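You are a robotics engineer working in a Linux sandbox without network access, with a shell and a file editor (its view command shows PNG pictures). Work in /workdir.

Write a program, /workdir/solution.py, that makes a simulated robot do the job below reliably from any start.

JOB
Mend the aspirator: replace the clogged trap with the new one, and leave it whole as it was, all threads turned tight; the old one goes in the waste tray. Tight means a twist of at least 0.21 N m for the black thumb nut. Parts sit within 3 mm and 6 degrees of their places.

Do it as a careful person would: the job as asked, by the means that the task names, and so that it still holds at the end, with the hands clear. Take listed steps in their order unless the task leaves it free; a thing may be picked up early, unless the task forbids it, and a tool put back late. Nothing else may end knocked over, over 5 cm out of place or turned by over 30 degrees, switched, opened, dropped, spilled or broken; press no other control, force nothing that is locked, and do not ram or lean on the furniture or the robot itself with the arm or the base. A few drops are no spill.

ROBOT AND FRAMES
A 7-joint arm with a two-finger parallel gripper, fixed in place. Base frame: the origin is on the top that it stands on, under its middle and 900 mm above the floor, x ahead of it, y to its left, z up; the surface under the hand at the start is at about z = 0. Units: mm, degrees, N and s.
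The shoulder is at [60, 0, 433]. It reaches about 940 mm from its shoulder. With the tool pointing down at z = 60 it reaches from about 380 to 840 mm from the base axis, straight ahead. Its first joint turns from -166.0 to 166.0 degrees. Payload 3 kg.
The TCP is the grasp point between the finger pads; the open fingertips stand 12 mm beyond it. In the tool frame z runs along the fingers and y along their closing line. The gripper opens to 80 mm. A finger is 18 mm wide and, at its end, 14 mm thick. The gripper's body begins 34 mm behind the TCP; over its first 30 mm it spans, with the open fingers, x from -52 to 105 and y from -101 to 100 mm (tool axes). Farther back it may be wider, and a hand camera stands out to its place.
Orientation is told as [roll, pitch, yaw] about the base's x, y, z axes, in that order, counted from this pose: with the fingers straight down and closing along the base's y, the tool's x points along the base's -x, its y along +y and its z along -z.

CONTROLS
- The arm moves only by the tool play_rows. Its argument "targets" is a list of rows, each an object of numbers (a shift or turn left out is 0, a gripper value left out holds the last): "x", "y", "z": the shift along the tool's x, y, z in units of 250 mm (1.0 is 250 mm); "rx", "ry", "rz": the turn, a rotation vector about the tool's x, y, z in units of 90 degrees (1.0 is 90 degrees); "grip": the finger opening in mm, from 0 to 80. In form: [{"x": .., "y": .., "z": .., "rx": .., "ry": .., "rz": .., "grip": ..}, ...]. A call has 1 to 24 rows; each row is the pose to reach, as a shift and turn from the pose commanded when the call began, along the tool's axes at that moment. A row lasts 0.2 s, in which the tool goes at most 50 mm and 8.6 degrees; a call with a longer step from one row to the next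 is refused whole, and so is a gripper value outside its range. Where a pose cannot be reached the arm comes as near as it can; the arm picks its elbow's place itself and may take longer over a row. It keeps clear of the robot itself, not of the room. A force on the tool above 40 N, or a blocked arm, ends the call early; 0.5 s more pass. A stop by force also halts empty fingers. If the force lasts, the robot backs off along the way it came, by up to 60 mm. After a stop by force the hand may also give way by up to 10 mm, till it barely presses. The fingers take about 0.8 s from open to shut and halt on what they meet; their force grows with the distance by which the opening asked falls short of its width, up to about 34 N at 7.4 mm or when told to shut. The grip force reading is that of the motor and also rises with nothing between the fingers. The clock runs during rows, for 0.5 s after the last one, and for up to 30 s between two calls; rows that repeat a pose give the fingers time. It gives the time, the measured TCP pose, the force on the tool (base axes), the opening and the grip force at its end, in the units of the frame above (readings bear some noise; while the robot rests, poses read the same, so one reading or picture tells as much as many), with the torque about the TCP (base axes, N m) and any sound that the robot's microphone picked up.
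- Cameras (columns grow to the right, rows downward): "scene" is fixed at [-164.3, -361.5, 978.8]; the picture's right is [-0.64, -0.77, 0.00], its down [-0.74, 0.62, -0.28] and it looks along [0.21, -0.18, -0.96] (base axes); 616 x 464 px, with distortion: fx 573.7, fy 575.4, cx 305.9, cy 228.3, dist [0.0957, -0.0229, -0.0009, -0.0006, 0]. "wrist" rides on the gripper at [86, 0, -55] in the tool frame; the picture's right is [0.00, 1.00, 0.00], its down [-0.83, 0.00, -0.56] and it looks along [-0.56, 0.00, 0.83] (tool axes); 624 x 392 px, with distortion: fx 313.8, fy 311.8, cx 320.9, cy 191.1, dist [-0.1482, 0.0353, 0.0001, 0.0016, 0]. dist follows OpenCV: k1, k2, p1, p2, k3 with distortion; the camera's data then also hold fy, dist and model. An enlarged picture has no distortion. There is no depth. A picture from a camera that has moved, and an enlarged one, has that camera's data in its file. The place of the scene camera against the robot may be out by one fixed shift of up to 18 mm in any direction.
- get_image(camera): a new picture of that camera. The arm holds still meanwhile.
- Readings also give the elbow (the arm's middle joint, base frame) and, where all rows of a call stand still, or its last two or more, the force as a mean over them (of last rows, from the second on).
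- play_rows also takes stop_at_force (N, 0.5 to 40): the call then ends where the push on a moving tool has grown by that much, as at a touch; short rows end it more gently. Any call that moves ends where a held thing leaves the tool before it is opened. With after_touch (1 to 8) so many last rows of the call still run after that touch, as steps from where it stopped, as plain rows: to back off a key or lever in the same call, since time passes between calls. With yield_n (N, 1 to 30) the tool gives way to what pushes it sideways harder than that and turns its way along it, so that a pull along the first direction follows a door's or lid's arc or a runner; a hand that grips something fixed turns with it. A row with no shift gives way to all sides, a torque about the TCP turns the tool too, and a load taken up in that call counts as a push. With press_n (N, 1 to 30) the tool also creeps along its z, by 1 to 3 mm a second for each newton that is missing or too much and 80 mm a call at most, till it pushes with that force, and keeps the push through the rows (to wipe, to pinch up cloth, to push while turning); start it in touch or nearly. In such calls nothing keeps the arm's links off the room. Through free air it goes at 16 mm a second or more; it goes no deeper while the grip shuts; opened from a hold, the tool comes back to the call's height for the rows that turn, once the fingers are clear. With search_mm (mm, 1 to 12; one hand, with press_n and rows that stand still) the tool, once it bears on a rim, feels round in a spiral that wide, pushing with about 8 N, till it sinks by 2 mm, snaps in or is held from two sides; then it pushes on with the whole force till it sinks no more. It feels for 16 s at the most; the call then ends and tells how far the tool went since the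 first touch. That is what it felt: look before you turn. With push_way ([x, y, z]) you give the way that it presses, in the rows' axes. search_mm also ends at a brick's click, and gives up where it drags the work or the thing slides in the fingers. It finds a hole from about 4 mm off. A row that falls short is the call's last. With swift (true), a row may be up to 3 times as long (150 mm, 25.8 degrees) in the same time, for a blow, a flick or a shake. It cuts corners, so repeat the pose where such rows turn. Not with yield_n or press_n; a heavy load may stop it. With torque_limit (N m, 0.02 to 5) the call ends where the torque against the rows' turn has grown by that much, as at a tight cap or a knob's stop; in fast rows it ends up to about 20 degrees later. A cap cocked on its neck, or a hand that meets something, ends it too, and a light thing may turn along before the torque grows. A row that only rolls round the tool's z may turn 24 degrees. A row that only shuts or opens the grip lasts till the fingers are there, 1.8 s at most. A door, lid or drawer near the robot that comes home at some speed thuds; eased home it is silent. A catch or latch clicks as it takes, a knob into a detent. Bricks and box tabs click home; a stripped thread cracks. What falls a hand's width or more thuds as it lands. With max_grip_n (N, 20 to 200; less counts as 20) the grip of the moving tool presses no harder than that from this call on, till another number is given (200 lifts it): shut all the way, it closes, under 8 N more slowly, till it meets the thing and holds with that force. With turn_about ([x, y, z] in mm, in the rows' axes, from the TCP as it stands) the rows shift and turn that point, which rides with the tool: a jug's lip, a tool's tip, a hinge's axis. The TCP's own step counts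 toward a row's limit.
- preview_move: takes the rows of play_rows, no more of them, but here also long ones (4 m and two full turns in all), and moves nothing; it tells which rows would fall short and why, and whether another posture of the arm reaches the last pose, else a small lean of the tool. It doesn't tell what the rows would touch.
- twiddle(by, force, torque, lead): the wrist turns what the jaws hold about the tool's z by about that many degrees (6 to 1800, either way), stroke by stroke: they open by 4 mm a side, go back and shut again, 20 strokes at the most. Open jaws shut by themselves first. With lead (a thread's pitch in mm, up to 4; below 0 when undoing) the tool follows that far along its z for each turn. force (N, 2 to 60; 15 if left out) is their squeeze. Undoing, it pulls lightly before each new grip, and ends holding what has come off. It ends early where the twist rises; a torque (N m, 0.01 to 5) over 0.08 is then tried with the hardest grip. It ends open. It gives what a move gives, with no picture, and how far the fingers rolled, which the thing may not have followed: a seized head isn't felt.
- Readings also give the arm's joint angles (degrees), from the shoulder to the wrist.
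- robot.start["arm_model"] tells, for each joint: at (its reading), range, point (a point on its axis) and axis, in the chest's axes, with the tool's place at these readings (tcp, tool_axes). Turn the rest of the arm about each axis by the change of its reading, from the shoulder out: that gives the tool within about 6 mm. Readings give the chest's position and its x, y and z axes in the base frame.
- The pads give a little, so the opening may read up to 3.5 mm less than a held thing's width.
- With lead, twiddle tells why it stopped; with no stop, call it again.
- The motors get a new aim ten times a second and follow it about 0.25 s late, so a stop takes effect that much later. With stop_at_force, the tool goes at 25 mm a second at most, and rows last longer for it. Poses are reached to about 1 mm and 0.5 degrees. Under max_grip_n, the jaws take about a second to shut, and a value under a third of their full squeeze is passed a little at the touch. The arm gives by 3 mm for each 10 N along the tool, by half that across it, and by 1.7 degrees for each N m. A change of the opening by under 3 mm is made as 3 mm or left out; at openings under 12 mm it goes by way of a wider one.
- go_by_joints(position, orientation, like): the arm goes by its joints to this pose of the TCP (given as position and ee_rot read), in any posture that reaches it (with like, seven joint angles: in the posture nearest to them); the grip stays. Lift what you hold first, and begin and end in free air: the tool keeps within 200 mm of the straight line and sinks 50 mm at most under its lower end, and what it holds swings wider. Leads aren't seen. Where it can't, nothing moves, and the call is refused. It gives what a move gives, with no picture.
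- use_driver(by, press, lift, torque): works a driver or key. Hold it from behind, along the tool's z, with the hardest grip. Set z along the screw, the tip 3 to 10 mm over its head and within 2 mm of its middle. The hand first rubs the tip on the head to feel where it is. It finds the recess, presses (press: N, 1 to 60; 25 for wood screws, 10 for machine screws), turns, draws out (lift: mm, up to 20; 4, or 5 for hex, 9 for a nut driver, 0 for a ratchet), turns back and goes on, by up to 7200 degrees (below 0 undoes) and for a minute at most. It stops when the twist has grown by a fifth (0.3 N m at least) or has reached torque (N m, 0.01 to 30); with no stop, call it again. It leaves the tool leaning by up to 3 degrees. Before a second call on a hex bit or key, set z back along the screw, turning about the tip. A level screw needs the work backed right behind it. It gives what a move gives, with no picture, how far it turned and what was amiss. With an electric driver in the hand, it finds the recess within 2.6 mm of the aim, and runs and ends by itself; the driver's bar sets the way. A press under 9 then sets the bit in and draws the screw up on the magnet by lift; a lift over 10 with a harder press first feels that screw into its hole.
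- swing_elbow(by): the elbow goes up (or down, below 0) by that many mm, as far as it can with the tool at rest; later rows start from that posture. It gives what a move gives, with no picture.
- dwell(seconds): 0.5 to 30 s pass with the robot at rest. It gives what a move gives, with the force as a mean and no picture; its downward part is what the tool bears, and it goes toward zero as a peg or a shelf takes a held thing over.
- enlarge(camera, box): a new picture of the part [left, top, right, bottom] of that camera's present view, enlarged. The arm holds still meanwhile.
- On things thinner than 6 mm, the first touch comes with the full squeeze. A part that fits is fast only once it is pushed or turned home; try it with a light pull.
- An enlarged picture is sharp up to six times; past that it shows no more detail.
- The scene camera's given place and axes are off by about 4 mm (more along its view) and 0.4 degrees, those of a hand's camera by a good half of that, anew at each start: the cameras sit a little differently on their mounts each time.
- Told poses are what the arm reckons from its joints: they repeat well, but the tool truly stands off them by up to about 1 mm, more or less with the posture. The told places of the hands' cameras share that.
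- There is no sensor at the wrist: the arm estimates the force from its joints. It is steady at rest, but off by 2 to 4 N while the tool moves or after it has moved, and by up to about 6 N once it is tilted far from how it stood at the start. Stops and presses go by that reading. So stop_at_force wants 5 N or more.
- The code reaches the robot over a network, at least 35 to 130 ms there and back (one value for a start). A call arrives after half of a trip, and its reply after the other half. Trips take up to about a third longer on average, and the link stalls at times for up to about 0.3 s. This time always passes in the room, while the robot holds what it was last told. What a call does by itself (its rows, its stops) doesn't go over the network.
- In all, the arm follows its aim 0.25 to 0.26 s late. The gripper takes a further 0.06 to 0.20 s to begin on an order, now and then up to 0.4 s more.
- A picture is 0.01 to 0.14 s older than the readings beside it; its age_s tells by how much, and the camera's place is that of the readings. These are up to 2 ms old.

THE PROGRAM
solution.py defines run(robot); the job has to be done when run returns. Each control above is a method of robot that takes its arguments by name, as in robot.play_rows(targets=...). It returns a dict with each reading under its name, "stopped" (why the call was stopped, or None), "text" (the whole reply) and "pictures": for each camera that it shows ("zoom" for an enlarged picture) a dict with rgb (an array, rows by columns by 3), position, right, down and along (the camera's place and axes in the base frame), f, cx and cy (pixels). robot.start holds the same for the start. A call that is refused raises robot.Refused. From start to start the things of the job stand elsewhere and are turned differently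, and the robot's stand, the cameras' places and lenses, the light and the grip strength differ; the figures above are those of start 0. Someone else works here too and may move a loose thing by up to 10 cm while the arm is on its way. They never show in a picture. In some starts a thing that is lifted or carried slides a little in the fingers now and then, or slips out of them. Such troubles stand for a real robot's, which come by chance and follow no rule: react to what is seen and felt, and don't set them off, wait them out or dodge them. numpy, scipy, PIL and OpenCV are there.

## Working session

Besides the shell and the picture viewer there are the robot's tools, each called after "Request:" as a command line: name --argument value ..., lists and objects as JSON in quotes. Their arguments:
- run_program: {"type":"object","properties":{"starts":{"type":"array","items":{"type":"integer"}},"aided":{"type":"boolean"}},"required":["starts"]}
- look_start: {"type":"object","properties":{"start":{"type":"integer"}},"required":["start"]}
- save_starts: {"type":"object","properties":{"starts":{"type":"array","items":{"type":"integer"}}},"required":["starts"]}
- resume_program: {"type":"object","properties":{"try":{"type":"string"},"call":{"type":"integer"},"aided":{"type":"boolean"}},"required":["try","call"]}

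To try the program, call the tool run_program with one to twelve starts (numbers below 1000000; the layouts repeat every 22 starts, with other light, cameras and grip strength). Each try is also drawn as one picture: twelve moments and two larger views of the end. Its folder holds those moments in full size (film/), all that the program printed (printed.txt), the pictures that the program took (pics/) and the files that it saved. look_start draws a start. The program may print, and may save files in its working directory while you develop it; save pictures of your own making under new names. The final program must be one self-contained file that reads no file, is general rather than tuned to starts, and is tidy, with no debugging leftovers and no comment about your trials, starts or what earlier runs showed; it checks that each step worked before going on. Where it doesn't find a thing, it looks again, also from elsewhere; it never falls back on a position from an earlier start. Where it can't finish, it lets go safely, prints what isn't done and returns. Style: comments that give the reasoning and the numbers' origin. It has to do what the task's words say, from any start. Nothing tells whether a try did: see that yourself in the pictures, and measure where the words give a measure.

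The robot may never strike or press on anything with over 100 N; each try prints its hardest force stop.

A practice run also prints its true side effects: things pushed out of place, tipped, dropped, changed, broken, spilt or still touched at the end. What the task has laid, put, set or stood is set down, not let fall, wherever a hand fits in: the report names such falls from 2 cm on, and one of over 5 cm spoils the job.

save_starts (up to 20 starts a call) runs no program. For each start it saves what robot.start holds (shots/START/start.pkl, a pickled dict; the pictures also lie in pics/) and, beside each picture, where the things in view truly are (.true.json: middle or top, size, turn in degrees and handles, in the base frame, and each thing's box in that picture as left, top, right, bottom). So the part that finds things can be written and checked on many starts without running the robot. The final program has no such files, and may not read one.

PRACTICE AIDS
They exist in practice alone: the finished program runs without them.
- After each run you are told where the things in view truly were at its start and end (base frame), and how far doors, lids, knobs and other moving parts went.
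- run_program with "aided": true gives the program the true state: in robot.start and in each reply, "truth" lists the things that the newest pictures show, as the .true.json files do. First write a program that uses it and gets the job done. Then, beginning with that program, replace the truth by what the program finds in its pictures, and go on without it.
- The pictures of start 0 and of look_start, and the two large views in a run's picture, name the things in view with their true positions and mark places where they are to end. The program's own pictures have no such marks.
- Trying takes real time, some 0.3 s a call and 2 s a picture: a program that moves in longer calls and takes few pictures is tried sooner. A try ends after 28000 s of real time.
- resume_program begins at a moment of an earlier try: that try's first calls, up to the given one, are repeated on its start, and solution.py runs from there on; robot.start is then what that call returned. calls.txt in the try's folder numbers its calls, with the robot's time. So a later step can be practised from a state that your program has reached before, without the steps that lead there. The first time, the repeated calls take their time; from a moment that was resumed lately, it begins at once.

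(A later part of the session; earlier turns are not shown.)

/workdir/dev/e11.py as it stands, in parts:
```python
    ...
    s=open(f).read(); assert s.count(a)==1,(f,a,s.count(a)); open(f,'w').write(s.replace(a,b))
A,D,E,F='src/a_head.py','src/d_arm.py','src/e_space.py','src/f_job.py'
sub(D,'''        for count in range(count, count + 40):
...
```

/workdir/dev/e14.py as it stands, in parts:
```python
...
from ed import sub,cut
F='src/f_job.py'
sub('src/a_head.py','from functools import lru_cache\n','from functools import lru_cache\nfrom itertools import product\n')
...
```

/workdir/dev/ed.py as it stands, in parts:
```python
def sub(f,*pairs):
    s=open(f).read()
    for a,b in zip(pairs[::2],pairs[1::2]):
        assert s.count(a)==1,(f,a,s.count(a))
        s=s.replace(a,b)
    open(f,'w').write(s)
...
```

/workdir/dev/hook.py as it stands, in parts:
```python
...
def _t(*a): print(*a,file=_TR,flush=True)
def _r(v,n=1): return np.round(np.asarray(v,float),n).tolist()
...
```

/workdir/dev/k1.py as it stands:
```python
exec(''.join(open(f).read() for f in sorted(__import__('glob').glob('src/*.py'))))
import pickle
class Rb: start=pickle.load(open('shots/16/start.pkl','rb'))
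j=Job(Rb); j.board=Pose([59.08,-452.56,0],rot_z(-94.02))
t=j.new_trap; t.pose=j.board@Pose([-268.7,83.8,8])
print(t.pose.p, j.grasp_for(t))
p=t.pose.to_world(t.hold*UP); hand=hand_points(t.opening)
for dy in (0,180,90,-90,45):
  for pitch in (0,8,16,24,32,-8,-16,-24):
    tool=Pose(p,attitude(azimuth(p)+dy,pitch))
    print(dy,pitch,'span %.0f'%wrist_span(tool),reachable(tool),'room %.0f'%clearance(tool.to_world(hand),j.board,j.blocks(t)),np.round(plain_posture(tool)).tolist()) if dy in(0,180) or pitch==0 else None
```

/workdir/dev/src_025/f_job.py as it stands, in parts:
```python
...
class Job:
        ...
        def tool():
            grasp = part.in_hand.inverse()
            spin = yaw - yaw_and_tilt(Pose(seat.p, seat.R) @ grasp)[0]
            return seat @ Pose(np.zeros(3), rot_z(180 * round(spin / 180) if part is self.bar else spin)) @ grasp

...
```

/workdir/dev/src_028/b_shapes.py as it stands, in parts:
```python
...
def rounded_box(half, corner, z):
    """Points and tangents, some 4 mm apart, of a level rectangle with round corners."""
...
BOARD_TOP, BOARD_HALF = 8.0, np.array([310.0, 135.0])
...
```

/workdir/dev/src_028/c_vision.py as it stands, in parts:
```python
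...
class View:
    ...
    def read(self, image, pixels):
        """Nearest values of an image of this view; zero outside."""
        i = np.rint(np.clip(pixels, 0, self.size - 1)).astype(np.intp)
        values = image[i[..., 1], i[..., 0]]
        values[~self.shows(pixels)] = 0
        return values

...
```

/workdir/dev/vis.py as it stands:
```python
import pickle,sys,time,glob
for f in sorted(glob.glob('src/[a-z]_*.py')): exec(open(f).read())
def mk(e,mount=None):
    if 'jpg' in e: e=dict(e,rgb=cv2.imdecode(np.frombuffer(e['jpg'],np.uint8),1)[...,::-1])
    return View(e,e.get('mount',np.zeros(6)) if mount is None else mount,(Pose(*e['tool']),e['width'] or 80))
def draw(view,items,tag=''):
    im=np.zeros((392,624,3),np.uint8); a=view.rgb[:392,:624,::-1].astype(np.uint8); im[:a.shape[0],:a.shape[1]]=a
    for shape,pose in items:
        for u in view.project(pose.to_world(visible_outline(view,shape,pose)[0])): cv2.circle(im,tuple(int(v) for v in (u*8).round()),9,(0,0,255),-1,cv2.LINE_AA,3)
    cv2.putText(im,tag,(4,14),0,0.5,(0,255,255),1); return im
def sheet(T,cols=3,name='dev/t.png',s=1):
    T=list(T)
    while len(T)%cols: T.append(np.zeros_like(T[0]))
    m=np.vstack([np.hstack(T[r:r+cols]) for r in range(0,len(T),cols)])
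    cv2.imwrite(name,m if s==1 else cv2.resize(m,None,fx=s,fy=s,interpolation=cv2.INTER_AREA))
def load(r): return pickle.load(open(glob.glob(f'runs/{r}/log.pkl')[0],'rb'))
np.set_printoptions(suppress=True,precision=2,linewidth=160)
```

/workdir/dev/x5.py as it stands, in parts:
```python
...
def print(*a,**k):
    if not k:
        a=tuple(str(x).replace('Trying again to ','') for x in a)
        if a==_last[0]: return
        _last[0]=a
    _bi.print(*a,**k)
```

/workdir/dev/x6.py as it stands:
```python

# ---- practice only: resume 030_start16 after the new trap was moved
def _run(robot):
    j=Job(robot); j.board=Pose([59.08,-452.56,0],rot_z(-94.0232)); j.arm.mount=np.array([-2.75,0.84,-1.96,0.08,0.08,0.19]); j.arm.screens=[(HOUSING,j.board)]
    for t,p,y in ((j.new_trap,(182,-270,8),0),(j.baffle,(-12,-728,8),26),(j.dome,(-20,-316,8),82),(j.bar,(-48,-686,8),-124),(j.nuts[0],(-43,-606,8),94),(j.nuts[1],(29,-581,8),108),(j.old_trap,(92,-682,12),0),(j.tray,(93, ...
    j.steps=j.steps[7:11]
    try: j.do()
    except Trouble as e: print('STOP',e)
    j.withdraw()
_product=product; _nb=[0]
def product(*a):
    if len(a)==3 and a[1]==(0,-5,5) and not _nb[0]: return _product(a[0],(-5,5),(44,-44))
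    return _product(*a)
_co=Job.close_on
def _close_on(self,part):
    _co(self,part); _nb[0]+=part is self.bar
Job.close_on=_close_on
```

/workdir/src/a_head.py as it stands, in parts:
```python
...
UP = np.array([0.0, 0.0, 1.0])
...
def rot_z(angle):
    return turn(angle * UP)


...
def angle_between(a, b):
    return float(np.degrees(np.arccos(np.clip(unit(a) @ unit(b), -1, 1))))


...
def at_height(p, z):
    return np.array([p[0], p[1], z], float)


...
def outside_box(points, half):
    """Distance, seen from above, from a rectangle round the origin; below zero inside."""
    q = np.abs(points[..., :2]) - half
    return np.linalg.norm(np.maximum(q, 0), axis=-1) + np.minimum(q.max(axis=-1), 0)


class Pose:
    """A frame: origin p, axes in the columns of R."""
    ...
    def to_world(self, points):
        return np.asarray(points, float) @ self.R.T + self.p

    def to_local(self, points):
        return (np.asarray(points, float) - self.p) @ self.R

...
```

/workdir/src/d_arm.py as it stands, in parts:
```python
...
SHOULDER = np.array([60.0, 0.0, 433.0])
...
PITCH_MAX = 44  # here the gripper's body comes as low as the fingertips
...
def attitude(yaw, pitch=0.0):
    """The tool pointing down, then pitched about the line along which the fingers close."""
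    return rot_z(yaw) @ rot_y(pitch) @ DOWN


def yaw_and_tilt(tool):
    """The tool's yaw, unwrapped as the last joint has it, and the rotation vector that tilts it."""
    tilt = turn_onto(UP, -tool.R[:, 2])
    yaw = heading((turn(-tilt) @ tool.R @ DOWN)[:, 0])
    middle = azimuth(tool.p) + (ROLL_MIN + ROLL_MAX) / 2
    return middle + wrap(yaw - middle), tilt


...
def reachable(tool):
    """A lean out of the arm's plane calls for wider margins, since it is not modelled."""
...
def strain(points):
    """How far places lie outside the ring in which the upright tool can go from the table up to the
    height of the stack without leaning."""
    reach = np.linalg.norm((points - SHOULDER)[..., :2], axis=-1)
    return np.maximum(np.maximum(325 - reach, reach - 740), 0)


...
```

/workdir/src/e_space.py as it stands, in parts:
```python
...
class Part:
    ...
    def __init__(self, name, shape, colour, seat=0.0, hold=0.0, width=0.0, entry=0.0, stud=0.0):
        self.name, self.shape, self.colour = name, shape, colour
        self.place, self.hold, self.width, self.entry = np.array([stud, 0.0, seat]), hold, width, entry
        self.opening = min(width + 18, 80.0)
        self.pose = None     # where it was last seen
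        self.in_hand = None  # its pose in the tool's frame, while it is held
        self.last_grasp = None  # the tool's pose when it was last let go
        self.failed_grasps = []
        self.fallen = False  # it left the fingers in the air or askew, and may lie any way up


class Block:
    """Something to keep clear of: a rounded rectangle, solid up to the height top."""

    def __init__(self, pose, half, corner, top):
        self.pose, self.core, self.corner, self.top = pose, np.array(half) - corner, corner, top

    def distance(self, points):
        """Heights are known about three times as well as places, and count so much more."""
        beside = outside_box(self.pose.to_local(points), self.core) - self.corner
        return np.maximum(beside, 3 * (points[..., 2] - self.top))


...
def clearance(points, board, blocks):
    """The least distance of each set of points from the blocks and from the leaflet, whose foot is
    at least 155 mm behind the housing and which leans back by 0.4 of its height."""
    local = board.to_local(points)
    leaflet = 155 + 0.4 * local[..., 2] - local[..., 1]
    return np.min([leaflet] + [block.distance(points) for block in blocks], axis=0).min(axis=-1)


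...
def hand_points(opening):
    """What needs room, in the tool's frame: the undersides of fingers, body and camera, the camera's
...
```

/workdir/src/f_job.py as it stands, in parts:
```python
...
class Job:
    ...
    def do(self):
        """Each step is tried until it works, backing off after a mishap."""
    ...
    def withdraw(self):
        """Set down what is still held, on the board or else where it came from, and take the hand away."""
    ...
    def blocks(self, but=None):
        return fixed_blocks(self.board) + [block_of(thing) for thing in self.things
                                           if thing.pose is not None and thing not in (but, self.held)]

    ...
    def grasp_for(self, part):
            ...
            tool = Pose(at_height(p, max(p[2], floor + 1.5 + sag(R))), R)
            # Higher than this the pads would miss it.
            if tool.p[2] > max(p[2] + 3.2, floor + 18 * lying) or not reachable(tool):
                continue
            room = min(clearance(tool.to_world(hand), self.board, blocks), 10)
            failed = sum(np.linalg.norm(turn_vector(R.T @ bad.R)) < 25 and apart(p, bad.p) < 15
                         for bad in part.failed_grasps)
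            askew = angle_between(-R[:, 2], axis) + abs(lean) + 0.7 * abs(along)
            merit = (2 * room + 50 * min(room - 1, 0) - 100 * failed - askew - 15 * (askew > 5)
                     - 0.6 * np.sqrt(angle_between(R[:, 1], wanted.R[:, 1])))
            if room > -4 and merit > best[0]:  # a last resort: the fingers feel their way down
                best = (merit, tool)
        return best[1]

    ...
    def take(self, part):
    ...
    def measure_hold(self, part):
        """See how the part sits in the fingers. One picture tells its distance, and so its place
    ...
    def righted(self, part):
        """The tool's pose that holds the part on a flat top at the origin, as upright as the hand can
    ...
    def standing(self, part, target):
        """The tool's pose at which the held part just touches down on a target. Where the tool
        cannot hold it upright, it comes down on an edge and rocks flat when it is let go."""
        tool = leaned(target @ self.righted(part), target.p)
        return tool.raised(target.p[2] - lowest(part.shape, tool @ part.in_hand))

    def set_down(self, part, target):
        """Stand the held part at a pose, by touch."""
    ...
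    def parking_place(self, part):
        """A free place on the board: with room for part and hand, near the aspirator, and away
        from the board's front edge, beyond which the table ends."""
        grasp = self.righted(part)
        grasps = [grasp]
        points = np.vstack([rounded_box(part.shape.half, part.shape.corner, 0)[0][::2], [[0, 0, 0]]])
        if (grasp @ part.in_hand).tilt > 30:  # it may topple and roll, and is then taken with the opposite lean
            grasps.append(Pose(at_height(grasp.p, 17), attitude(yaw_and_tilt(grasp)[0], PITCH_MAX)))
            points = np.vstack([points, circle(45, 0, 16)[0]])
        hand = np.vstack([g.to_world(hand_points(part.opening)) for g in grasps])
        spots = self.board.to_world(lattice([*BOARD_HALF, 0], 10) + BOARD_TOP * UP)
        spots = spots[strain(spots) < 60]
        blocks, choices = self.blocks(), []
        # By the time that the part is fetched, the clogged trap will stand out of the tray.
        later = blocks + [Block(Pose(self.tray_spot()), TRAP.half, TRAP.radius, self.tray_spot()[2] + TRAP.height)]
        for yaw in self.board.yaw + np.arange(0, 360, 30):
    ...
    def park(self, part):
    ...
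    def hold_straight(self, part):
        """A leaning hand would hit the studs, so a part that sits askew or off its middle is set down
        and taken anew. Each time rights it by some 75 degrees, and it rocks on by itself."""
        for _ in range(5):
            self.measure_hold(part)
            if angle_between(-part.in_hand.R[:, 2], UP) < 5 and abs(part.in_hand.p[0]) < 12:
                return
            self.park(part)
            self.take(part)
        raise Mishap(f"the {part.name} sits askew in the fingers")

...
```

```bash
cd /workdir && python3 - <<'EOF'
exec(open('dev/vis.py').read())
import json
seen=set()
for s in sorted(int(d.split('/')[1]) for d in glob.glob('shots/*')):
    T={}
    for f in glob.glob(f'shots/{s}/**/*.true.json',recursive=True):
        t=json.load(open(f)); t=t if isinstance(t,list) else t.get('things',t)
        for x in t: T[x['name']]=x
    if 'leaflet' not in T or s%22 in seen or 'clamp bar' not in T: continue
    if not seen: print(T['leaflet'])
    seen.add(s%22); b=T['clamp bar']; B=Pose(at_height(b['centre'],0),rot_z(b['yaw'])); l=T['leaflet']; L=Pose(at_height(l['centre'],0),rot_z(l['yaw']))
    h=np.array(l['size'])/2
    print(s%22,[B.to_local(L.to_world([k*h[0],-h[1],0]))[:2].round().astype(int).tolist() for k in(-1,1)],'trap',B.to_local(T['new trap']['centre'])[:2].round(),'robot',B.to_local(SHOULDER)[:2].round())
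EOF
```

```text
{'name': 'leaflet', 'centre': [346.0, -613.0, 133.0], 'size': [420.0, 193.0, 265.0], 'yaw': -111.0, 'tilt': 0, 'foot_top_z': [0.0, 265.0], 'box': [54, -14, 356, 170]}
0 [[-186, 288], [221, 186]] trap [-230.  104.] robot [-533.  -28.]
2 [[-147, 228], [273, 236]] trap [-180.  101.] robot [489. -47.]
3 [[-202, 161], [214, 220]] trap [-252.   73.] robot [477. -34.]
4 [[-247, 213], [173, 206]] trap [-57. 129.] robot [415. -44.]
10 [[-204, 248], [213, 204]] trap [-189.   67.] robot [-502.  -19.]
12 [[-147, 156], [266, 236]] trap [-245.  116.] robot [429. -44.]
15 [[-151, 181], [269, 181]] trap [-234.  110.] robot [-502.  -14.]
17 [[-201, 168], [217, 212]] trap [-135.  111.] robot [-532.  -23.]
19 [[-220, 205], [200, 205]] trap [-61. 128.] robot [500. -41.]
21 [[-201, 162], [215, 220]] trap [-17. 122.] robot [497. -40.]
1 [[-168, 229], [248, 170]] trap [-164.  120.] robot [496. -45.]
5 [[-138, 201], [279, 252]] trap [-222.   89.] robot [516. -25.]
7 [[-209, 196], [209, 233]] trap [-165.  129.] robot [507. -31.]
9 [[-190, 190], [230, 197]] trap [-224.   75.] robot [495. -42.]
13 [[-194, 175], [221, 241]] trap [-53. 120.] robot [502. -31.]
14 [[-230, 229], [189, 199]] trap [-205.  106.] robot [-505.  -37.]
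16 [[-226, 222], [194, 215]] trap [-191.  110.] robot [-452.  -31.]
```

```bash
cd /workdir && python3 - <<'EOF'
import sys; sys.path.insert(0,'dev')
from ed import sub
sub('src/e_space.py','''    at least 155 mm behind the housing and which leans back by 0.4 of its height."""''','''    at least 155 mm behind the housing and which leans back by 0.4 of its height. It may well stand
    40 mm farther back, so what reaches past that line counts only a tenth."""''',
'''np.min([leaflet] + [block.distance(points) for block in blocks], axis=0).min(axis=-1)''','''np.min([leaflet] + [block.distance(points) for block in blocks], axis=0).min(axis=-1)''',
'''    leaflet = 155 + 0.4 * local[..., 2] - local[..., 1]
''','''    leaflet = 155 + 0.4 * local[..., 2] - local[..., 1]
    leaflet = np.maximum(leaflet, leaflet / 10)
''')
EOF
python3 dev/k1.py | head -5; dev/build.sh dev/hook.py dev/x6.py
```

```text
[ 161.51095069 -190.39587137    8.        ] <__main__.Pose object at 0x7f5c58b78530>
0 0 span 202 False room -2 [-62.0, 33.0, 0.0, 176.0, 0.0, -29.0, 0.0]
0 8 span 215 False room -1 [-62.0, 28.0, 0.0, 174.0, 0.0, -13.0, 0.0]
0 16 span 235 False room -1 [-62.0, 25.0, 0.0, 170.0, 0.0, 1.0, 0.0]
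0 24 span 260 True room -2 [-62.0, 24.0, 0.0, 166.0, 0.0, 14.0, 0.0]
1633 solution.py
```

Request:
resume_program --try "030_start16" --call 293 --aided true

```text
start 16: the program ran to its end; ended at 858 s after 206 calls; force stops 0; side effects: none; picture: runs/032_start16/film.png
truly, at the start (base frame, mm): new trap middle [182.0, -270.0, 40.0], turned -36.0 degrees; blue baffle middle [59.0, -453.0, 107.0], turned -94.0 degrees; clear dome middle [59.0, -453.0, 117.0], turned -94.0 degrees; clamp bar middle [59.0, -453.0, 136.0], turned -94.0 degrees; black thumb nut middle [63.0, -399.0, 149.0], turned -94.0 degrees; black thumb nut middle [55.0, -507.0, 149.0], turned -94.0 degrees; suction waste top [93.0, -681.0, 12.0], turned -94.0 degrees; aspirator middle [66.0, -453.0, 81.0], turned -94.0 degrees; aspirator board middle [59.0, -453.0, 4.0], turned -94.0 degrees; waste tray middle [93.0, -681.0, 22.0], turned -94.0 degrees
truly, at the end (base frame, mm): blue baffle middle [59.0, -453.0, 107.0], turned 46.0 degrees; clear dome middle [58.0, -454.0, 117.0], turned 75.0 degrees; clamp bar middle [59.0, -453.0, 136.0], turned -94.0 degrees; black thumb nut middle [-43.0, -606.0, 16.0], turned 94.0 degrees; black thumb nut middle [29.0, -581.0, 16.0], turned 108.0 degrees; clogged trap middle [92.0, -682.0, 44.0], turned -94.0 degrees; suction waste top [93.0, -681.0, 12.0], turned -94.0 degrees; aspirator middle [66.0, -453.0, 81.0], turned -94.0 degrees; aspirator board middle [59.0, -453.0, 4.0], turned -94.0 degrees; waste tray middle [93.0, -681.0, 22.0], turned -94.0 degrees; leaflet middle [374.0, -461.0, 133.0], turned -95.0 degrees
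sim 858.4 real 590 cpu 23
```

```bash
cd /workdir && grep "close_on\|let_go/grip\|measure_hold\|reach\|take/move" runs/032_start16/trace.txt | sed -E 's#fit_in/lower_onto/##; s/ T \S+//' | awk '!($1=="fit" && $2==p){print} {p=$2}' | cut -c1-165 | grep -v "DOME\|BAFFLE"
```

```text
550.1 take/move [-269.3, 85.2, 70.2] [0.1, 31.9, -44.1] F [-1.0, -0.6, 1.2] w 30.5 q [17, 158] -84   
554.2 take/_close_on/close_on/grip [-269.7, 84.8, 70.1] [0.1, 31.9, -44.0] F [1.5, 1.2, 1.5] w 11.9 q [17, 159] -84   
  fit 4 hold_straight/measure_hold TRAP q 0.87 board [-269.73, 84.97, 28.78] d [-0.0, -0.15, -0.23] tilt 0.1 hand [-32.53, -0.15, 51.98]
  fit 5 hold_straight/park/measure_hold TRAP q 0.85 board [-269.79, 84.93, 28.66] d [0.0, 0.02, 0.14] tilt 0.1 hand [-32.53, -0.13, 52.11]
  fit 7 hold_straight/park/set_down/measure_hold TRAP q 0.85 board [130.5, 60.13, 36.85] d [-0.0, -0.21, -0.1] tilt 0.1 hand [-32.53, -0.34, 52.01]
583.4 hold_straight/park/set_down/let_go/grip [130.8, 60.3, 69.7] [0.0, 31.8, -103.8] F [-1.9, -1.7, 2.8] w 30.0 q [-1, 83] -86   
604.0 hold_straight/take/move [130.6, 60.1, 69.2] [-0.1, 0.3, -93.8] F [-0.2, 1.2, 0.5] w 30.0 q [-3, 113] -81   
612.8 hold_straight/take/_close_on/close_on/grip [130.0, 59.8, 70.0] [0.0, 0.3, -93.8] F [0.3, 0.1, 0.8] w 11.9 q [-3, 113] -81   
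  fit 10 hold_straight/measure_hold TRAP q 0.88 board [130.88, 59.11, 28.09] d [-0.0, 0.01, -0.2] tilt 0.1 hand [-0.89, 0.01, 61.61]
  fit 11 enter/measure_hold TRAP q 0.87 board [-0.26, -0.84, 113.74] d [0.0, -0.4, -0.85] tilt 0.2 hand [-0.89, -0.39, 60.76]
632.0 fit_in/let_go/grip [-0.6, 0.4, 116.0] [-0.2, 0.1, -93.8] F [-1.9, 1.5, 0.7] w 29.7 q [-3, 143] -85   
650.7 take/move [279.5, -51.3, 36.0] [-0.2, 0.0, -113.8] F [-1.5, -0.4, 2.5] w 42.9 q [-8, 69] -89   
655.1 take/_close_on/close_on/grip [279.1, -51.5, 36.2] [-0.2, 0.0, -113.8] F [-0.2, -0.6, 0.7] w 25.1 q [-8, 69] -89   
675.3 fit_in/let_go/grip [-0.4, 0.2, 119.0] [-0.3, 0.2, -94.1] F [-0.6, 0.6, 0.7] w 42.9 q [-5, 143] -83   
691.3 take/move [-130.8, -89.2, 29.8] [0.0, 0.2, -87.8] F [-0.1, 0.4, 2.0] w 79.9 q [7, 156] -108   
698.0 take/_close_on/close_on/grip [-130.7, -88.6, 29.6] [0.0, 0.2, -87.8] F [-0.4, -0.5, 0.5] w 56.7 q [7, 156] -108   
715.6 fit_in/let_go/grip [0.7, -0.4, 124.9] [0.0, 0.3, -94.1] F [0.3, 1.0, 1.2] w 79.9 q [-8, 143] -78   
734.2 take/move [278.8, -112.4, 24.4] [-5.1, 0.2, -124.3] F [1.4, 1.1, 2.3] w 41.0 q [-17, 62] -88   
742.2 take/_close_on/close_on/grip [278.6, -112.4, 24.1] [-5.1, -0.2, -124.2] F [2.3, 0.4, 2.1] w 23.5 q [-17, 62] -88   
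  fit 25 hold_straight/measure_hold BAR q 0.91 board [240.15, -91.92, 28.41] d [0.07, -0.2, 0.93] tilt 5.1 hand [44.08, -0.2, 16.64]
  fit 26 hold_straight/park/measure_hold BAR q 0.91 board [240.11, -91.97, 28.18] d [0.01, -0.04, 0.24] tilt 5.1 hand [44.09, -0.24, 16.88]
  fit 28 hold_straight/park/set_down/measure_hold BAR q 0.89 board [220.2, -70.3, 36.13] d [-0.05, 0.18, -0.38] tilt 0.4 hand [44.04, -0.06, 16.51]
761.7 hold_straight/park/set_down/let_go/grip [258.4, -92.2, 24.2] [-0.3, -0.5, -123.8] F [0.5, 0.6, -0.5] w 41.3 q [-15, 75] -87   
778.5 hold_straight/take/move [240.1, -81.6, 23.9] [0.0, 12.0, -124.2] F [1.6, -0.5, 1.9] w 41.3 q [-14, 67] -89   
784.6 hold_straight/take/_close_on/close_on/grip [239.5, -81.2, 24.0] [0.1, 12.0, -124.2] F [0.6, -0.5, 0.0] w 23.2 q [-14, 67] -89   
  fit 31 hold_straight/measure_hold BAR q 0.85 board [220.25, -70.37, 28.06] d [0.14, -0.43, 0.01] tilt 0.3 hand [18.3, -0.43, 20.04]
  fit 32 hold_straight/park/measure_hold BAR q 0.84 board [220.25, -70.36, 27.97] d [-0.01, 0.0, 0.09] tilt 0.3 hand [18.28, -0.43, 20.13]
  fit 34 hold_straight/park/set_down/measure_hold BAR q 0.85 board [239.83, -79.31, 36.32] d [0.01, 0.1, 0.1] tilt 0.2 hand [18.29, -0.33, 20.23]
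804.0 hold_straight/park/set_down/let_go/grip [258.7, -90.4, 23.9] [-0.2, 11.7, -124.2] F [0.0, 0.5, 3.5] w 41.3 q [-15, 58] -90   
822.8 hold_straight/take/move [238.7, -79.5, 22.7] [-0.1, 3.9, -124.2] F [-0.1, 1.7, 2.7] w 41.3 q [-15, 77] -85   
829.0 hold_straight/take/_close_on/close_on/grip [239.0, -79.2, 22.5] [-0.1, 3.9, -124.2] F [1.8, -1.2, 0.8] w 23.2 q [-15, 77] -85   
  fit 37 hold_straight/measure_hold BAR q 0.86 board [238.74, -79.15, 28.48] d [0.13, 0.12, -0.01] tilt 0.5 hand [-0.83, 0.12, 14.2]
  fit 38 enter/measure_hold BAR q 0.61 board [-0.2, -0.33, 167.07] d [-0.16, 0.05, 0.3] tilt 0.6 hand [-0.99, 0.18, 14.5]
853.4 fit_in/let_go/grip [0.4, 0.1, 145.5] [-0.1, 4.0, -94.0] F [1.0, 0.5, -0.3] w 41.3 q [-15, 142] -71   
```

```bash
cd /workdir && python3 - <<'EOF'
import sys; sys.path.insert(0,'dev')
from ed import sub
sub('src/e_space.py','''and may lie any way up

''','''and may lie any way up

    @property
    def straight(self):
        """Whether it is held along its axis and at its middle."""
        return angle_between(-self.in_hand.R[:, 2], UP) < 3 and abs(self.in_hand.p[0]) < 12

''')
sub('src/f_job.py','''            if angle_between(-part.in_hand.R[:, 2], UP) < 5 and abs(part.in_hand.p[0]) < 12:
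''','''            if part.straight:
''','15 * (askew > 5)','15 * (askew > 3)',
'''        grasp = self.righted(part)
        grasps = [grasp]
''','''        grasp = self.righted(part)
        grasps, side = [grasp], yaw_and_tilt(grasp)[0]
        if not part.straight:
            grasps.append(Pose(part.hold * UP, attitude(side)))
''','attitude(yaw_and_tilt(grasp)[0], PITCH_MAX)','attitude(side, PITCH_MAX)')
EOF
cat > dev/x7.py <<'EOF'

# ---- practice only: have the robot itself put parts at random nearby places, then forget that it did
_rng=np.random.default_rng(int(_tm.time()*1e6)%2**31)
def _misplace(j,p):
    p0=p.pose; g0=p.last_grasp
    j.take(p); j.measure_hold(p); cands=[]
    for _ in range(300):
        t=Pose(at_height(p0.p,8)+rot_z(_rng.uniform(0,360))[:,0]*_rng.uniform(50,100),rot_z(_rng.uniform(0,360)))
        plan=t.to_world(rounded_box(p.shape.half,p.shape.corner,0)[0]); tool=j.standing(p,t)
        gap=clearance(plan,j.board,j.blocks(p))
        if outside_box(j.board.to_local(plan),BOARD_HALF).max()>0 or gap<4 or not reachable(tool) or (tool@p.in_hand).tilt>12: continue
        if clearance(tool.to_world(hand_points(p.opening)),j.board,j.blocks(p))<2: continue
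        cands.append((min(gap,30)-strain(t.p)+_rng.uniform(0,15),t))
    t=min(cands,key=lambda c:c[0])[1] if cands else j.parking_place(p)
    j.set_down(p,t); print('PUT',p.name,_r(j.board.to_local(t.p)[:2],0)); _t('PUT',p.name)
    p.pose,p.last_grasp=p0,g0
def _run(robot):
    j=Job(robot); S=list(j.steps); out=S[:7]
    for p,s in zip((j.new_trap,j.baffle,j.dome,j.bar,*j.nuts),S[7:13]):
        out+=[('misplace',lambda p=p:_misplace(j,p) if j.held is None else j.park(p)),s]
    j.steps=out+S[13:]
    try: j.do()
    except Trouble as e: print('STOP',e,j.steps[0][0])
    j.withdraw()
EOF
dev/build.sh dev/hook.py dev/x7.py; rm -rf dev/src_032; cp -r src dev/src_032
```

```text
1647 solution.py
```

Request:
run_program --starts '[4,5,15,16,17,20]' --aided true

```text
start 4: the program ran to its end; ended at 753 s after 447 calls; force stops 0; side effects: none; picture: runs/033_start4/film.png
truly, at the start (base frame, mm): new trap middle [552.0, 104.0, 40.0], turned 171.0 degrees; blue baffle middle [435.0, 183.0, 107.0], turned -148.0 degrees; clear dome middle [435.0, 183.0, 117.0], turned -148.0 degrees; clamp bar middle [435.0, 183.0, 136.0], turned -148.0 degrees; black thumb nut middle [481.0, 212.0, 149.0], turned -148.0 degrees; black thumb nut middle [390.0, 154.0, 149.0], turned -148.0 degrees; suction waste top [272.0, 20.0, 12.0], turned -148.0 degrees; leaflet middle [627.0, -58.0, 133.0], turned -149.0 degrees; waste tray middle [272.0, 20.0, 22.0], turned -148.0 degrees
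truly, at the end (base frame, mm): blue baffle middle [435.0, 182.0, 107.0], turned -159.0 degrees; clear dome middle [562.0, 315.0, 23.0], turned -82.0 degrees; clamp bar middle [651.0, 272.0, 13.0], turned -118.0 degrees; black thumb nut middle [591.0, 257.0, 16.0], turned 46.0 degrees; black thumb nut middle [562.0, 322.0, 16.0], turned 53.0 degrees; clogged trap middle [304.0, 2.0, 44.0], turned -180.0 degrees; suction waste top [272.0, 20.0, 12.0], turned -148.0 degrees; waste tray middle [272.0, 20.0, 22.0], turned -148.0 degrees; aspirator middle [439.0, 176.0, 81.0], turned -148.0 degrees; aspirator board middle [435.0, 183.0, 4.0], turned -148.0 degrees; leaflet middle [627.0, -58.0, 133.0], turned -149.0 degrees
PUT new trap [-118.0, 57.0]
Trying again to misplace: something is in the way
PUT dome [-178.0, -43.0]
STOP the dome is not to be seen within reach fit the dome
sim 752.6 real 1490 cpu 67

start 5: the program ran to its end; ended at 1389 s after 810 calls; force stops 0; side effects: none; picture: runs/033_start5/film.png
truly, at the start (base frame, mm): new trap middle [276.0, 714.0, 40.0], turned -54.0 degrees; blue baffle middle [157.0, 507.0, 107.0], turned -98.0 degrees; clear dome middle [157.0, 507.0, 117.0], turned -98.0 degrees; clamp bar middle [157.0, 507.0, 136.0], turned -98.0 degrees; black thumb nut middle [165.0, 560.0, 149.0], turned -98.0 degrees; black thumb nut middle [150.0, 453.0, 149.0], turned -98.0 degrees; suction waste top [176.0, 277.0, 12.0], turned -98.0 degrees; aspirator middle [165.0, 506.0, 81.0], turned -98.0 degrees; aspirator board middle [157.0, 507.0, 4.0], turned -98.0 degrees; waste tray middle [176.0, 277.0, 22.0], turned -98.0 degrees
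truly, at the end (base frame, mm): blue baffle middle [158.0, 507.0, 107.0], turned -5.0 degrees; clear dome middle [158.0, 507.0, 117.0], turned -126.0 degrees; clamp bar middle [158.0, 507.0, 136.0], turned 82.0 degrees; black thumb nut middle [165.0, 560.0, 149.0], turned 165.0 degrees; black thumb nut middle [189.0, 977.0, 8.0], turned -13.0 degrees; clogged trap middle [211.0, 289.0, 44.0], turned -118.0 degrees; suction waste top [176.0, 277.0, 12.0], turned -98.0 degrees; waste tray middle [176.0, 277.0, 22.0], turned -98.0 degrees; aspirator middle [165.0, 506.0, 81.0], turned -98.0 degrees; aspirator board middle [157.0, 507.0, 4.0], turned -98.0 degrees; leaflet middle [468.0, 404.0, 133.0], turned -91.0 degrees
Trying again to misplace: it slipped out of the fingers
Trying again to misplace: it slipped out of the fingers
PUT new trap [-288.0, -10.0]
PUT baffle [-237.0, 51.0]
PUT dome [-280.0, -58.0]
PUT clamp bar [-271.0, -29.0]
PUT thumb nut [122.0, -33.0]
Trying again to misplace: it slipped out of the fingers
STOP the thumb nut is not to be seen within reach misplace
sim 1388.8 real 2509 cpu 150

start 15: the program ran to its end; ended at 1560 s after 961 calls; force stops 0; side effects: none; picture: runs/033_start15/film.png
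truly, at the start (base frame, mm): new trap middle [241.0, -233.0, 40.0], turned -59.0 degrees; blue baffle middle [187.0, -486.0, 107.0], turned -77.0 degrees; clear dome middle [187.0, -486.0, 117.0], turned -77.0 degrees; clamp bar middle [187.0, -486.0, 136.0], turned -77.0 degrees; black thumb nut middle [174.0, -434.0, 149.0], turned -77.0 degrees; black thumb nut middle [199.0, -539.0, 149.0], turned -77.0 degrees; suction waste top [287.0, -694.0, 12.0], turned -77.0 degrees; aspirator middle [194.0, -485.0, 81.0], turned -77.0 degrees; aspirator board middle [187.0, -486.0, 4.0], turned -77.0 degrees; waste tray middle [287.0, -694.0, 22.0], turned -77.0 degrees; leaflet middle [471.0, -481.0, 133.0], turned -77.0 degrees
truly, at the end (base frame, mm): blue baffle middle [187.0, -487.0, 107.0], turned -84.0 degrees; clear dome middle [187.0, -487.0, 117.0], turned 30.0 degrees; clamp bar middle [187.0, -487.0, 136.0], turned -77.0 degrees; black thumb nut middle [174.0, -434.0, 149.0], turned -68.0 degrees; black thumb nut middle [199.0, -539.0, 149.0], turned -51.0 degrees; clogged trap middle [289.0, -695.0, 44.0], turned -72.0 degrees; suction waste top [287.0, -694.0, 12.0], turned -77.0 degrees; waste tray middle [287.0, -694.0, 22.0], turned -77.0 degrees; aspirator middle [194.0, -485.0, 81.0], turned -77.0 degrees; leaflet middle [471.0, -481.0, 133.0], turned -77.0 degrees; aspirator board middle [187.0, -486.0, 4.0], turned -77.0 degrees; folded scrub top middle [542.0, -894.0, 29.0], turned -75.0 degrees; folded scrub top middle [546.0, -888.0, 9.0], turned -78.0 degrees
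PUT new trap [-254.0, 41.0]
Trying again to fit the new trap: the new trap has moved
PUT baffle [274.0, -57.0]
PUT dome [-192.0, 11.0]
PUT clamp bar [-180.0, 30.0]
PUT thumb nut [-95.0, -93.0]
PUT thumb nut [97.0, -96.0]
sim 1560.0 real 2983 cpu 113

start 16: the program ran to its end; ended at 753 s after 440 calls; force stops 0; side effects: none; picture: runs/033_start16/film.png
truly, at the start (base frame, mm): new trap middle [182.0, -270.0, 40.0], turned -36.0 degrees; blue baffle middle [59.0, -453.0, 107.0], turned -94.0 degrees; clear dome middle [59.0, -453.0, 117.0], turned -94.0 degrees; clamp bar middle [59.0, -453.0, 136.0], turned -94.0 degrees; black thumb nut middle [63.0, -399.0, 149.0], turned -94.0 degrees; black thumb nut middle [55.0, -507.0, 149.0], turned -94.0 degrees; suction waste top [93.0, -681.0, 12.0], turned -94.0 degrees; aspirator middle [66.0, -453.0, 81.0], turned -94.0 degrees; aspirator board middle [59.0, -453.0, 4.0], turned -94.0 degrees; waste tray middle [93.0, -681.0, 22.0], turned -94.0 degrees
truly, at the end (base frame, mm): clear dome middle [-44.0, -619.0, 23.0], turned 79.0 degrees; clamp bar middle [-32.0, -316.0, 13.0], turned -94.0 degrees; black thumb nut middle [-11.0, -579.0, 16.0], turned 78.0 degrees; black thumb nut middle [-43.0, -616.0, 16.0], turned 93.0 degrees; clogged trap middle [94.0, -682.0, 44.0], turned -87.0 degrees; suction waste top [93.0, -681.0, 12.0], turned -94.0 degrees; aspirator middle [66.0, -453.0, 81.0], turned -94.0 degrees; aspirator board middle [59.0, -453.0, 4.0], turned -94.0 degrees; leaflet middle [374.0, -461.0, 133.0], turned -95.0 degrees; rumpled scrub top middle [310.0, 13.0, 44.0], its own corners (two of the hem, then the upper outer ends) [[311.0, -82.0, 3.0],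 [291.0, 25.0, 2.0], [433.0, -77.0, 12.0], [245.0, -52.0, 1.0]], the middle of its top edge [350.0, 121.0, 5.0], 12% lying open
PUT new trap [-180.0, 57.0]
PUT baffle [-137.0, -53.0]
PUT dome [173.0, -91.0]
STOP the dome is not to be seen within reach fit the dome
sim 752.8 real 1453 cpu 63

start 17: the program ran to its end; ended at 1526 s after 939 calls; force stops 0; side effects: none; picture: runs/033_start17/film.png
truly, at the start (base frame, mm): new trap middle [286.0, -353.0, 40.0], turned 93.0 degrees; blue baffle middle [211.0, -511.0, 107.0], turned -76.0 degrees; clear dome middle [211.0, -511.0, 117.0], turned -76.0 degrees; clamp bar middle [211.0, -511.0, 136.0], turned -76.0 degrees; black thumb nut middle [199.0, -458.0, 149.0], turned -76.0 degrees; black thumb nut middle [224.0, -563.0, 149.0], turned -76.0 degrees; suction waste top [313.0, -718.0, 12.0], turned -76.0 degrees; aspirator middle [219.0, -509.0, 81.0], turned -76.0 degrees; aspirator board middle [211.0, -511.0, 4.0], turned -76.0 degrees; leaflet middle [488.0, -440.0, 133.0], turned -70.0 degrees
truly, at the end (base frame, mm): blue baffle middle [212.0, -512.0, 107.0], turned -77.0 degrees; clear dome middle [212.0, -512.0, 117.0], turned -85.0 degrees; clamp bar middle [211.0, -512.0, 136.0], turned -76.0 degrees; black thumb nut middle [199.0, -459.0, 149.0], turned 63.0 degrees; black thumb nut middle [224.0, -564.0, 149.0], turned 170.0 degrees; clogged trap middle [301.0, -704.0, 44.0], turned -71.0 degrees; suction waste top [313.0, -718.0, 12.0], turned -76.0 degrees; waste tray middle [313.0, -718.0, 22.0], turned -76.0 degrees; aspirator middle [219.0, -509.0, 81.0], turned -76.0 degrees; aspirator board middle [211.0, -511.0, 4.0], turned -76.0 degrees; leaflet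 middle [488.0, -440.0, 133.0], turned -70.0 degrees; folded scrub top middle [568.0, -917.0, 29.0], turned -75.0 degrees; folded scrub top middle [572.0, -911.0, 9.0], turned -78.0 degrees
Trying again to misplace: the new trap has moved
PUT new trap [-182.0, 79.0]
PUT baffle [-130.0, -100.0]
PUT dome [260.0, -68.0]
PUT clamp bar [-158.0, 2.0]
PUT thumb nut [-181.0, -103.0]
PUT thumb nut [-119.0, -80.0]
sim 1525.8 real 2932 cpu 116

start 20: the program ran to its end; ended at 781 s after 459 calls; force stops 0; side effects: none; picture: runs/033_start20/film.png
truly, at the start (base frame, mm): new trap middle [534.0, 491.0, 40.0], turned -135.0 degrees; blue baffle middle [364.0, 407.0, 107.0], turned -124.0 degrees; clear dome middle [364.0, 407.0, 117.0], turned -124.0 degrees; clamp bar middle [364.0, 407.0, 136.0], turned -124.0 degrees; black thumb nut middle [394.0, 452.0, 149.0], turned -124.0 degrees; black thumb nut middle [334.0, 362.0, 149.0], turned -124.0 degrees; suction waste top [281.0, 192.0, 12.0], turned -124.0 degrees; waste tray middle [281.0, 192.0, 22.0], turned -124.0 degrees; aspirator middle [370.0, 403.0, 81.0], turned -124.0 degrees; aspirator board middle [364.0, 407.0, 4.0], turned -124.0 degrees
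truly, at the end (base frame, mm): blue baffle middle [364.0, 408.0, 107.0], turned -53.0 degrees; clear dome middle [423.0, 589.0, 23.0], turned -166.0 degrees; clamp bar middle [492.0, 598.0, 13.0], turned -34.0 degrees; black thumb nut middle [208.0, 319.0, 16.0], turned 71.0 degrees; black thumb nut middle [423.0, 585.0, 16.0], turned 65.0 degrees; clogged trap middle [317.0, 187.0, 44.0], turned -144.0 degrees; suction waste top [281.0, 192.0, 12.0], turned -124.0 degrees; waste tray middle [281.0, 192.0, 22.0], turned -124.0 degrees; aspirator middle [370.0, 403.0, 81.0], turned -124.0 degrees; aspirator board middle [364.0, 407.0, 4.0], turned -124.0 degrees; leaflet middle [627.0, 259.0, 133.0], turned -125.0 degrees
PUT new trap [-256.0, 112.0]
PUT baffle [-150.0, 10.0]
PUT dome [-184.0, -52.0]
STOP the dome is not to be seen within reach fit the dome
sim 781.4 real 1532 cpu 78
```

```bash
cd /workdir && grep -B2 "left the tool" runs/033_start5/trace.txt | sed -E 's#<lambda>/_misplace/##; s/ T \S+//' | cut -c1-175; echo; grep -h "left the tool" runs/0{14,16,17,25,29}_start*/trace.txt runs/030_start4/trace.txt | grep "stopped in"| sed -E 's/ F .*stopped/ /' | cut -c1-130; grep -B1 -A1 "back_off" runs/033_start4/trace.txt | head -3 | cut -c1-200
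```

```text
  fit 60 measure_hold TRAP q 0.90 board [-221.57, 88.45, 28.81] d [0.0, -0.11, -0.09] tilt 0.1 hand [-0.19, -0.11, 61.29]
  fit 60 measure_hold TRAP q 0.91 board [-221.81, 88.53, 28.55] d [-0.19, 0.06, 0.18] tilt 0.3 hand [-0.38, 0.06, 61.55]
483.0 set_down/go/travel/rise/move [-222.0, 88.6, 227.0] [0.2, -0.1, 22.2] F [1.1, -0.7, -1.7] w 0.0 q [-20, 74] 87  stopped in row 4: the held thing left the tool; the comman
--
  fit 64 set_down/measure_hold TRAP q 0.91 board [-283.77, 65.22, 34.62] d [-0.0, -0.01, 4.36] tilt 8.7 hand [0.11, 0.04, 65.55]
  fit 64 set_down/measure_hold TRAP q 0.93 board [-284.3, 65.4, 34.51] d [0.53, 0.11, 4.56] tilt 9.7 hand [0.63, 0.15, 65.74]
523.2 set_down/move [-273.7, 64.7, 82.9] [0.1, 8.3, -104.1] F [-1.7, -1.2, -0.7] w 0.0 q [17, 55] 65  stopped in row 7: the held thing left the tool; the commanded pose is now
--
  fit 147 measure_hold NUT q 0.83 board [-180.06, -60.85, 28.04] d [0.06, -0.25, -0.42] tilt 0.1 hand [0.55, -0.25, 14.56]
1307.7 set_down/go/travel/rise/move [-178.9, -60.9, 195.0] [-0.1, -0.1, -107.7] F [0.2, -0.5, -1.9] w 27.2 q [19, 91] 68   
1311.3 set_down/go/travel/move [-257.3, -72.5, 195.4] [-6.7, -6.8, 131.3] F [0.3, 0.3, -0.6] w 0.0 q [-3, 75] 88  stopped in row 16: the held thing left the tool; the commande

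429.0 dispose/over_tray/go/travel/rise/move [-0.7, -0.4, 240.9] [-0.2, 0.0, -85.7]  in row 2: the held thing left the tool; the co
673.8 fit_in/lower_onto/go/travel/rise/move [-149.9, -10.3, 148.4] [-0.1, 0.0, 63.6]  in row 3: the held thing left the tool; the 
153.9 park/set_down/go/travel/move [-129.3, -19.9, 133.4] [0.1, 0.2, -134.2]  in row 4: the held thing left the tool; the commande
648.3 take/rise/move [-140.5, -20.1, 43.1] [0.0, -0.1, 102.0]  in row 5: the held thing left the tool; the commanded pose is now t
558.9 fit_in/lower_onto/go/travel/rise/move [-250.5, 20.1, 175.6] [-0.1, 0.2, -27.9]  in row 4: the held thing left the tool; the 
605.3 fit_in/lower_onto/enter/go/travel/move [-132.6, 50.6, 200.3] [-0.6, -0.3, -1.2]  in row 6: the held thing left the tool; the
657.7 fit_in/lower_onto/enter/go/travel/rise/move [-167.8, 59.7, 149.3] [0.1, 0.5, -29.8]  in row 3: the held thing left the tool;
683.9 fit_in/lower_onto/enter/go/travel/rise/move [-239.9, -69.5, 157.6] [0.2, -0.2, 32.2]  in row 3: the held thing left the tool
587.0 <lambda>/_misplace/set_down/move [-188.4, -51.2, 52.4] [0.1, 0.1, -153.6] F [2.0, -1.0, 2.7] T 0.17 w 24.8 q [12, 108] 18  stopped in row 7: the force on the tool changed by as much as was asked
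588.0 back_off/lift/rise/move [-186.9, -51.4, 59.2] [0.1, 0.1, -153.6] F [1.2, 0.9, -0.1] T -0.18 w 24.8 q [12, 109] 18   
592.2 back_off/lift/rise/move [-187.5, -51.6, 148.0] [0.1, 0.1, -153.7] F [1.5, -0.4, 0.9] T -0.09 w 24.6 q [18, 114] 14   
```

```bash
cd /workdir && cat dev/build.sh && dev/build.sh && wc -l solution.py && python -m pyflakes solution.py; grep -n -i -E "hook|truth|trial|debug|start [0-9]|open\(|pickle|imwrite" solution.py
```

```text
#!/bin/bash
# build.sh [hook files...]
cd /workdir; cat src/[a-z]_*.py "$@" > solution.py; python3 -m py_compile solution.py && wc -l solution.py
1588 solution.py
1588 solution.py
383:        trial = nudged(pose, frame, np.r_[0, 0, 0, spin])
384:        points, tangents = visible_outline(view, shape, trial)
385:        scores = edge_match(view, trial.to_world(points), tangents @ trial.R.T, shifts,
387:        found += [(scores[i], trial.shifted(shifts[i])) for i in np.argsort(-scores)[:keep]]
408:            trial = np.zeros(6)
409:            trial[free] = values
410:            off = ((view.project(nudged(pose, frame, trial).to_world(points)) - edges) * normals).sum(1)
565:        trial = swung(tool, angle * axis, tool.p if about is None else about)
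566:        if SPAN_MIN <= wrist_span(trial) <= SPAN_MAX:
568:    return trial
python3.13: No module named pyflakes
```

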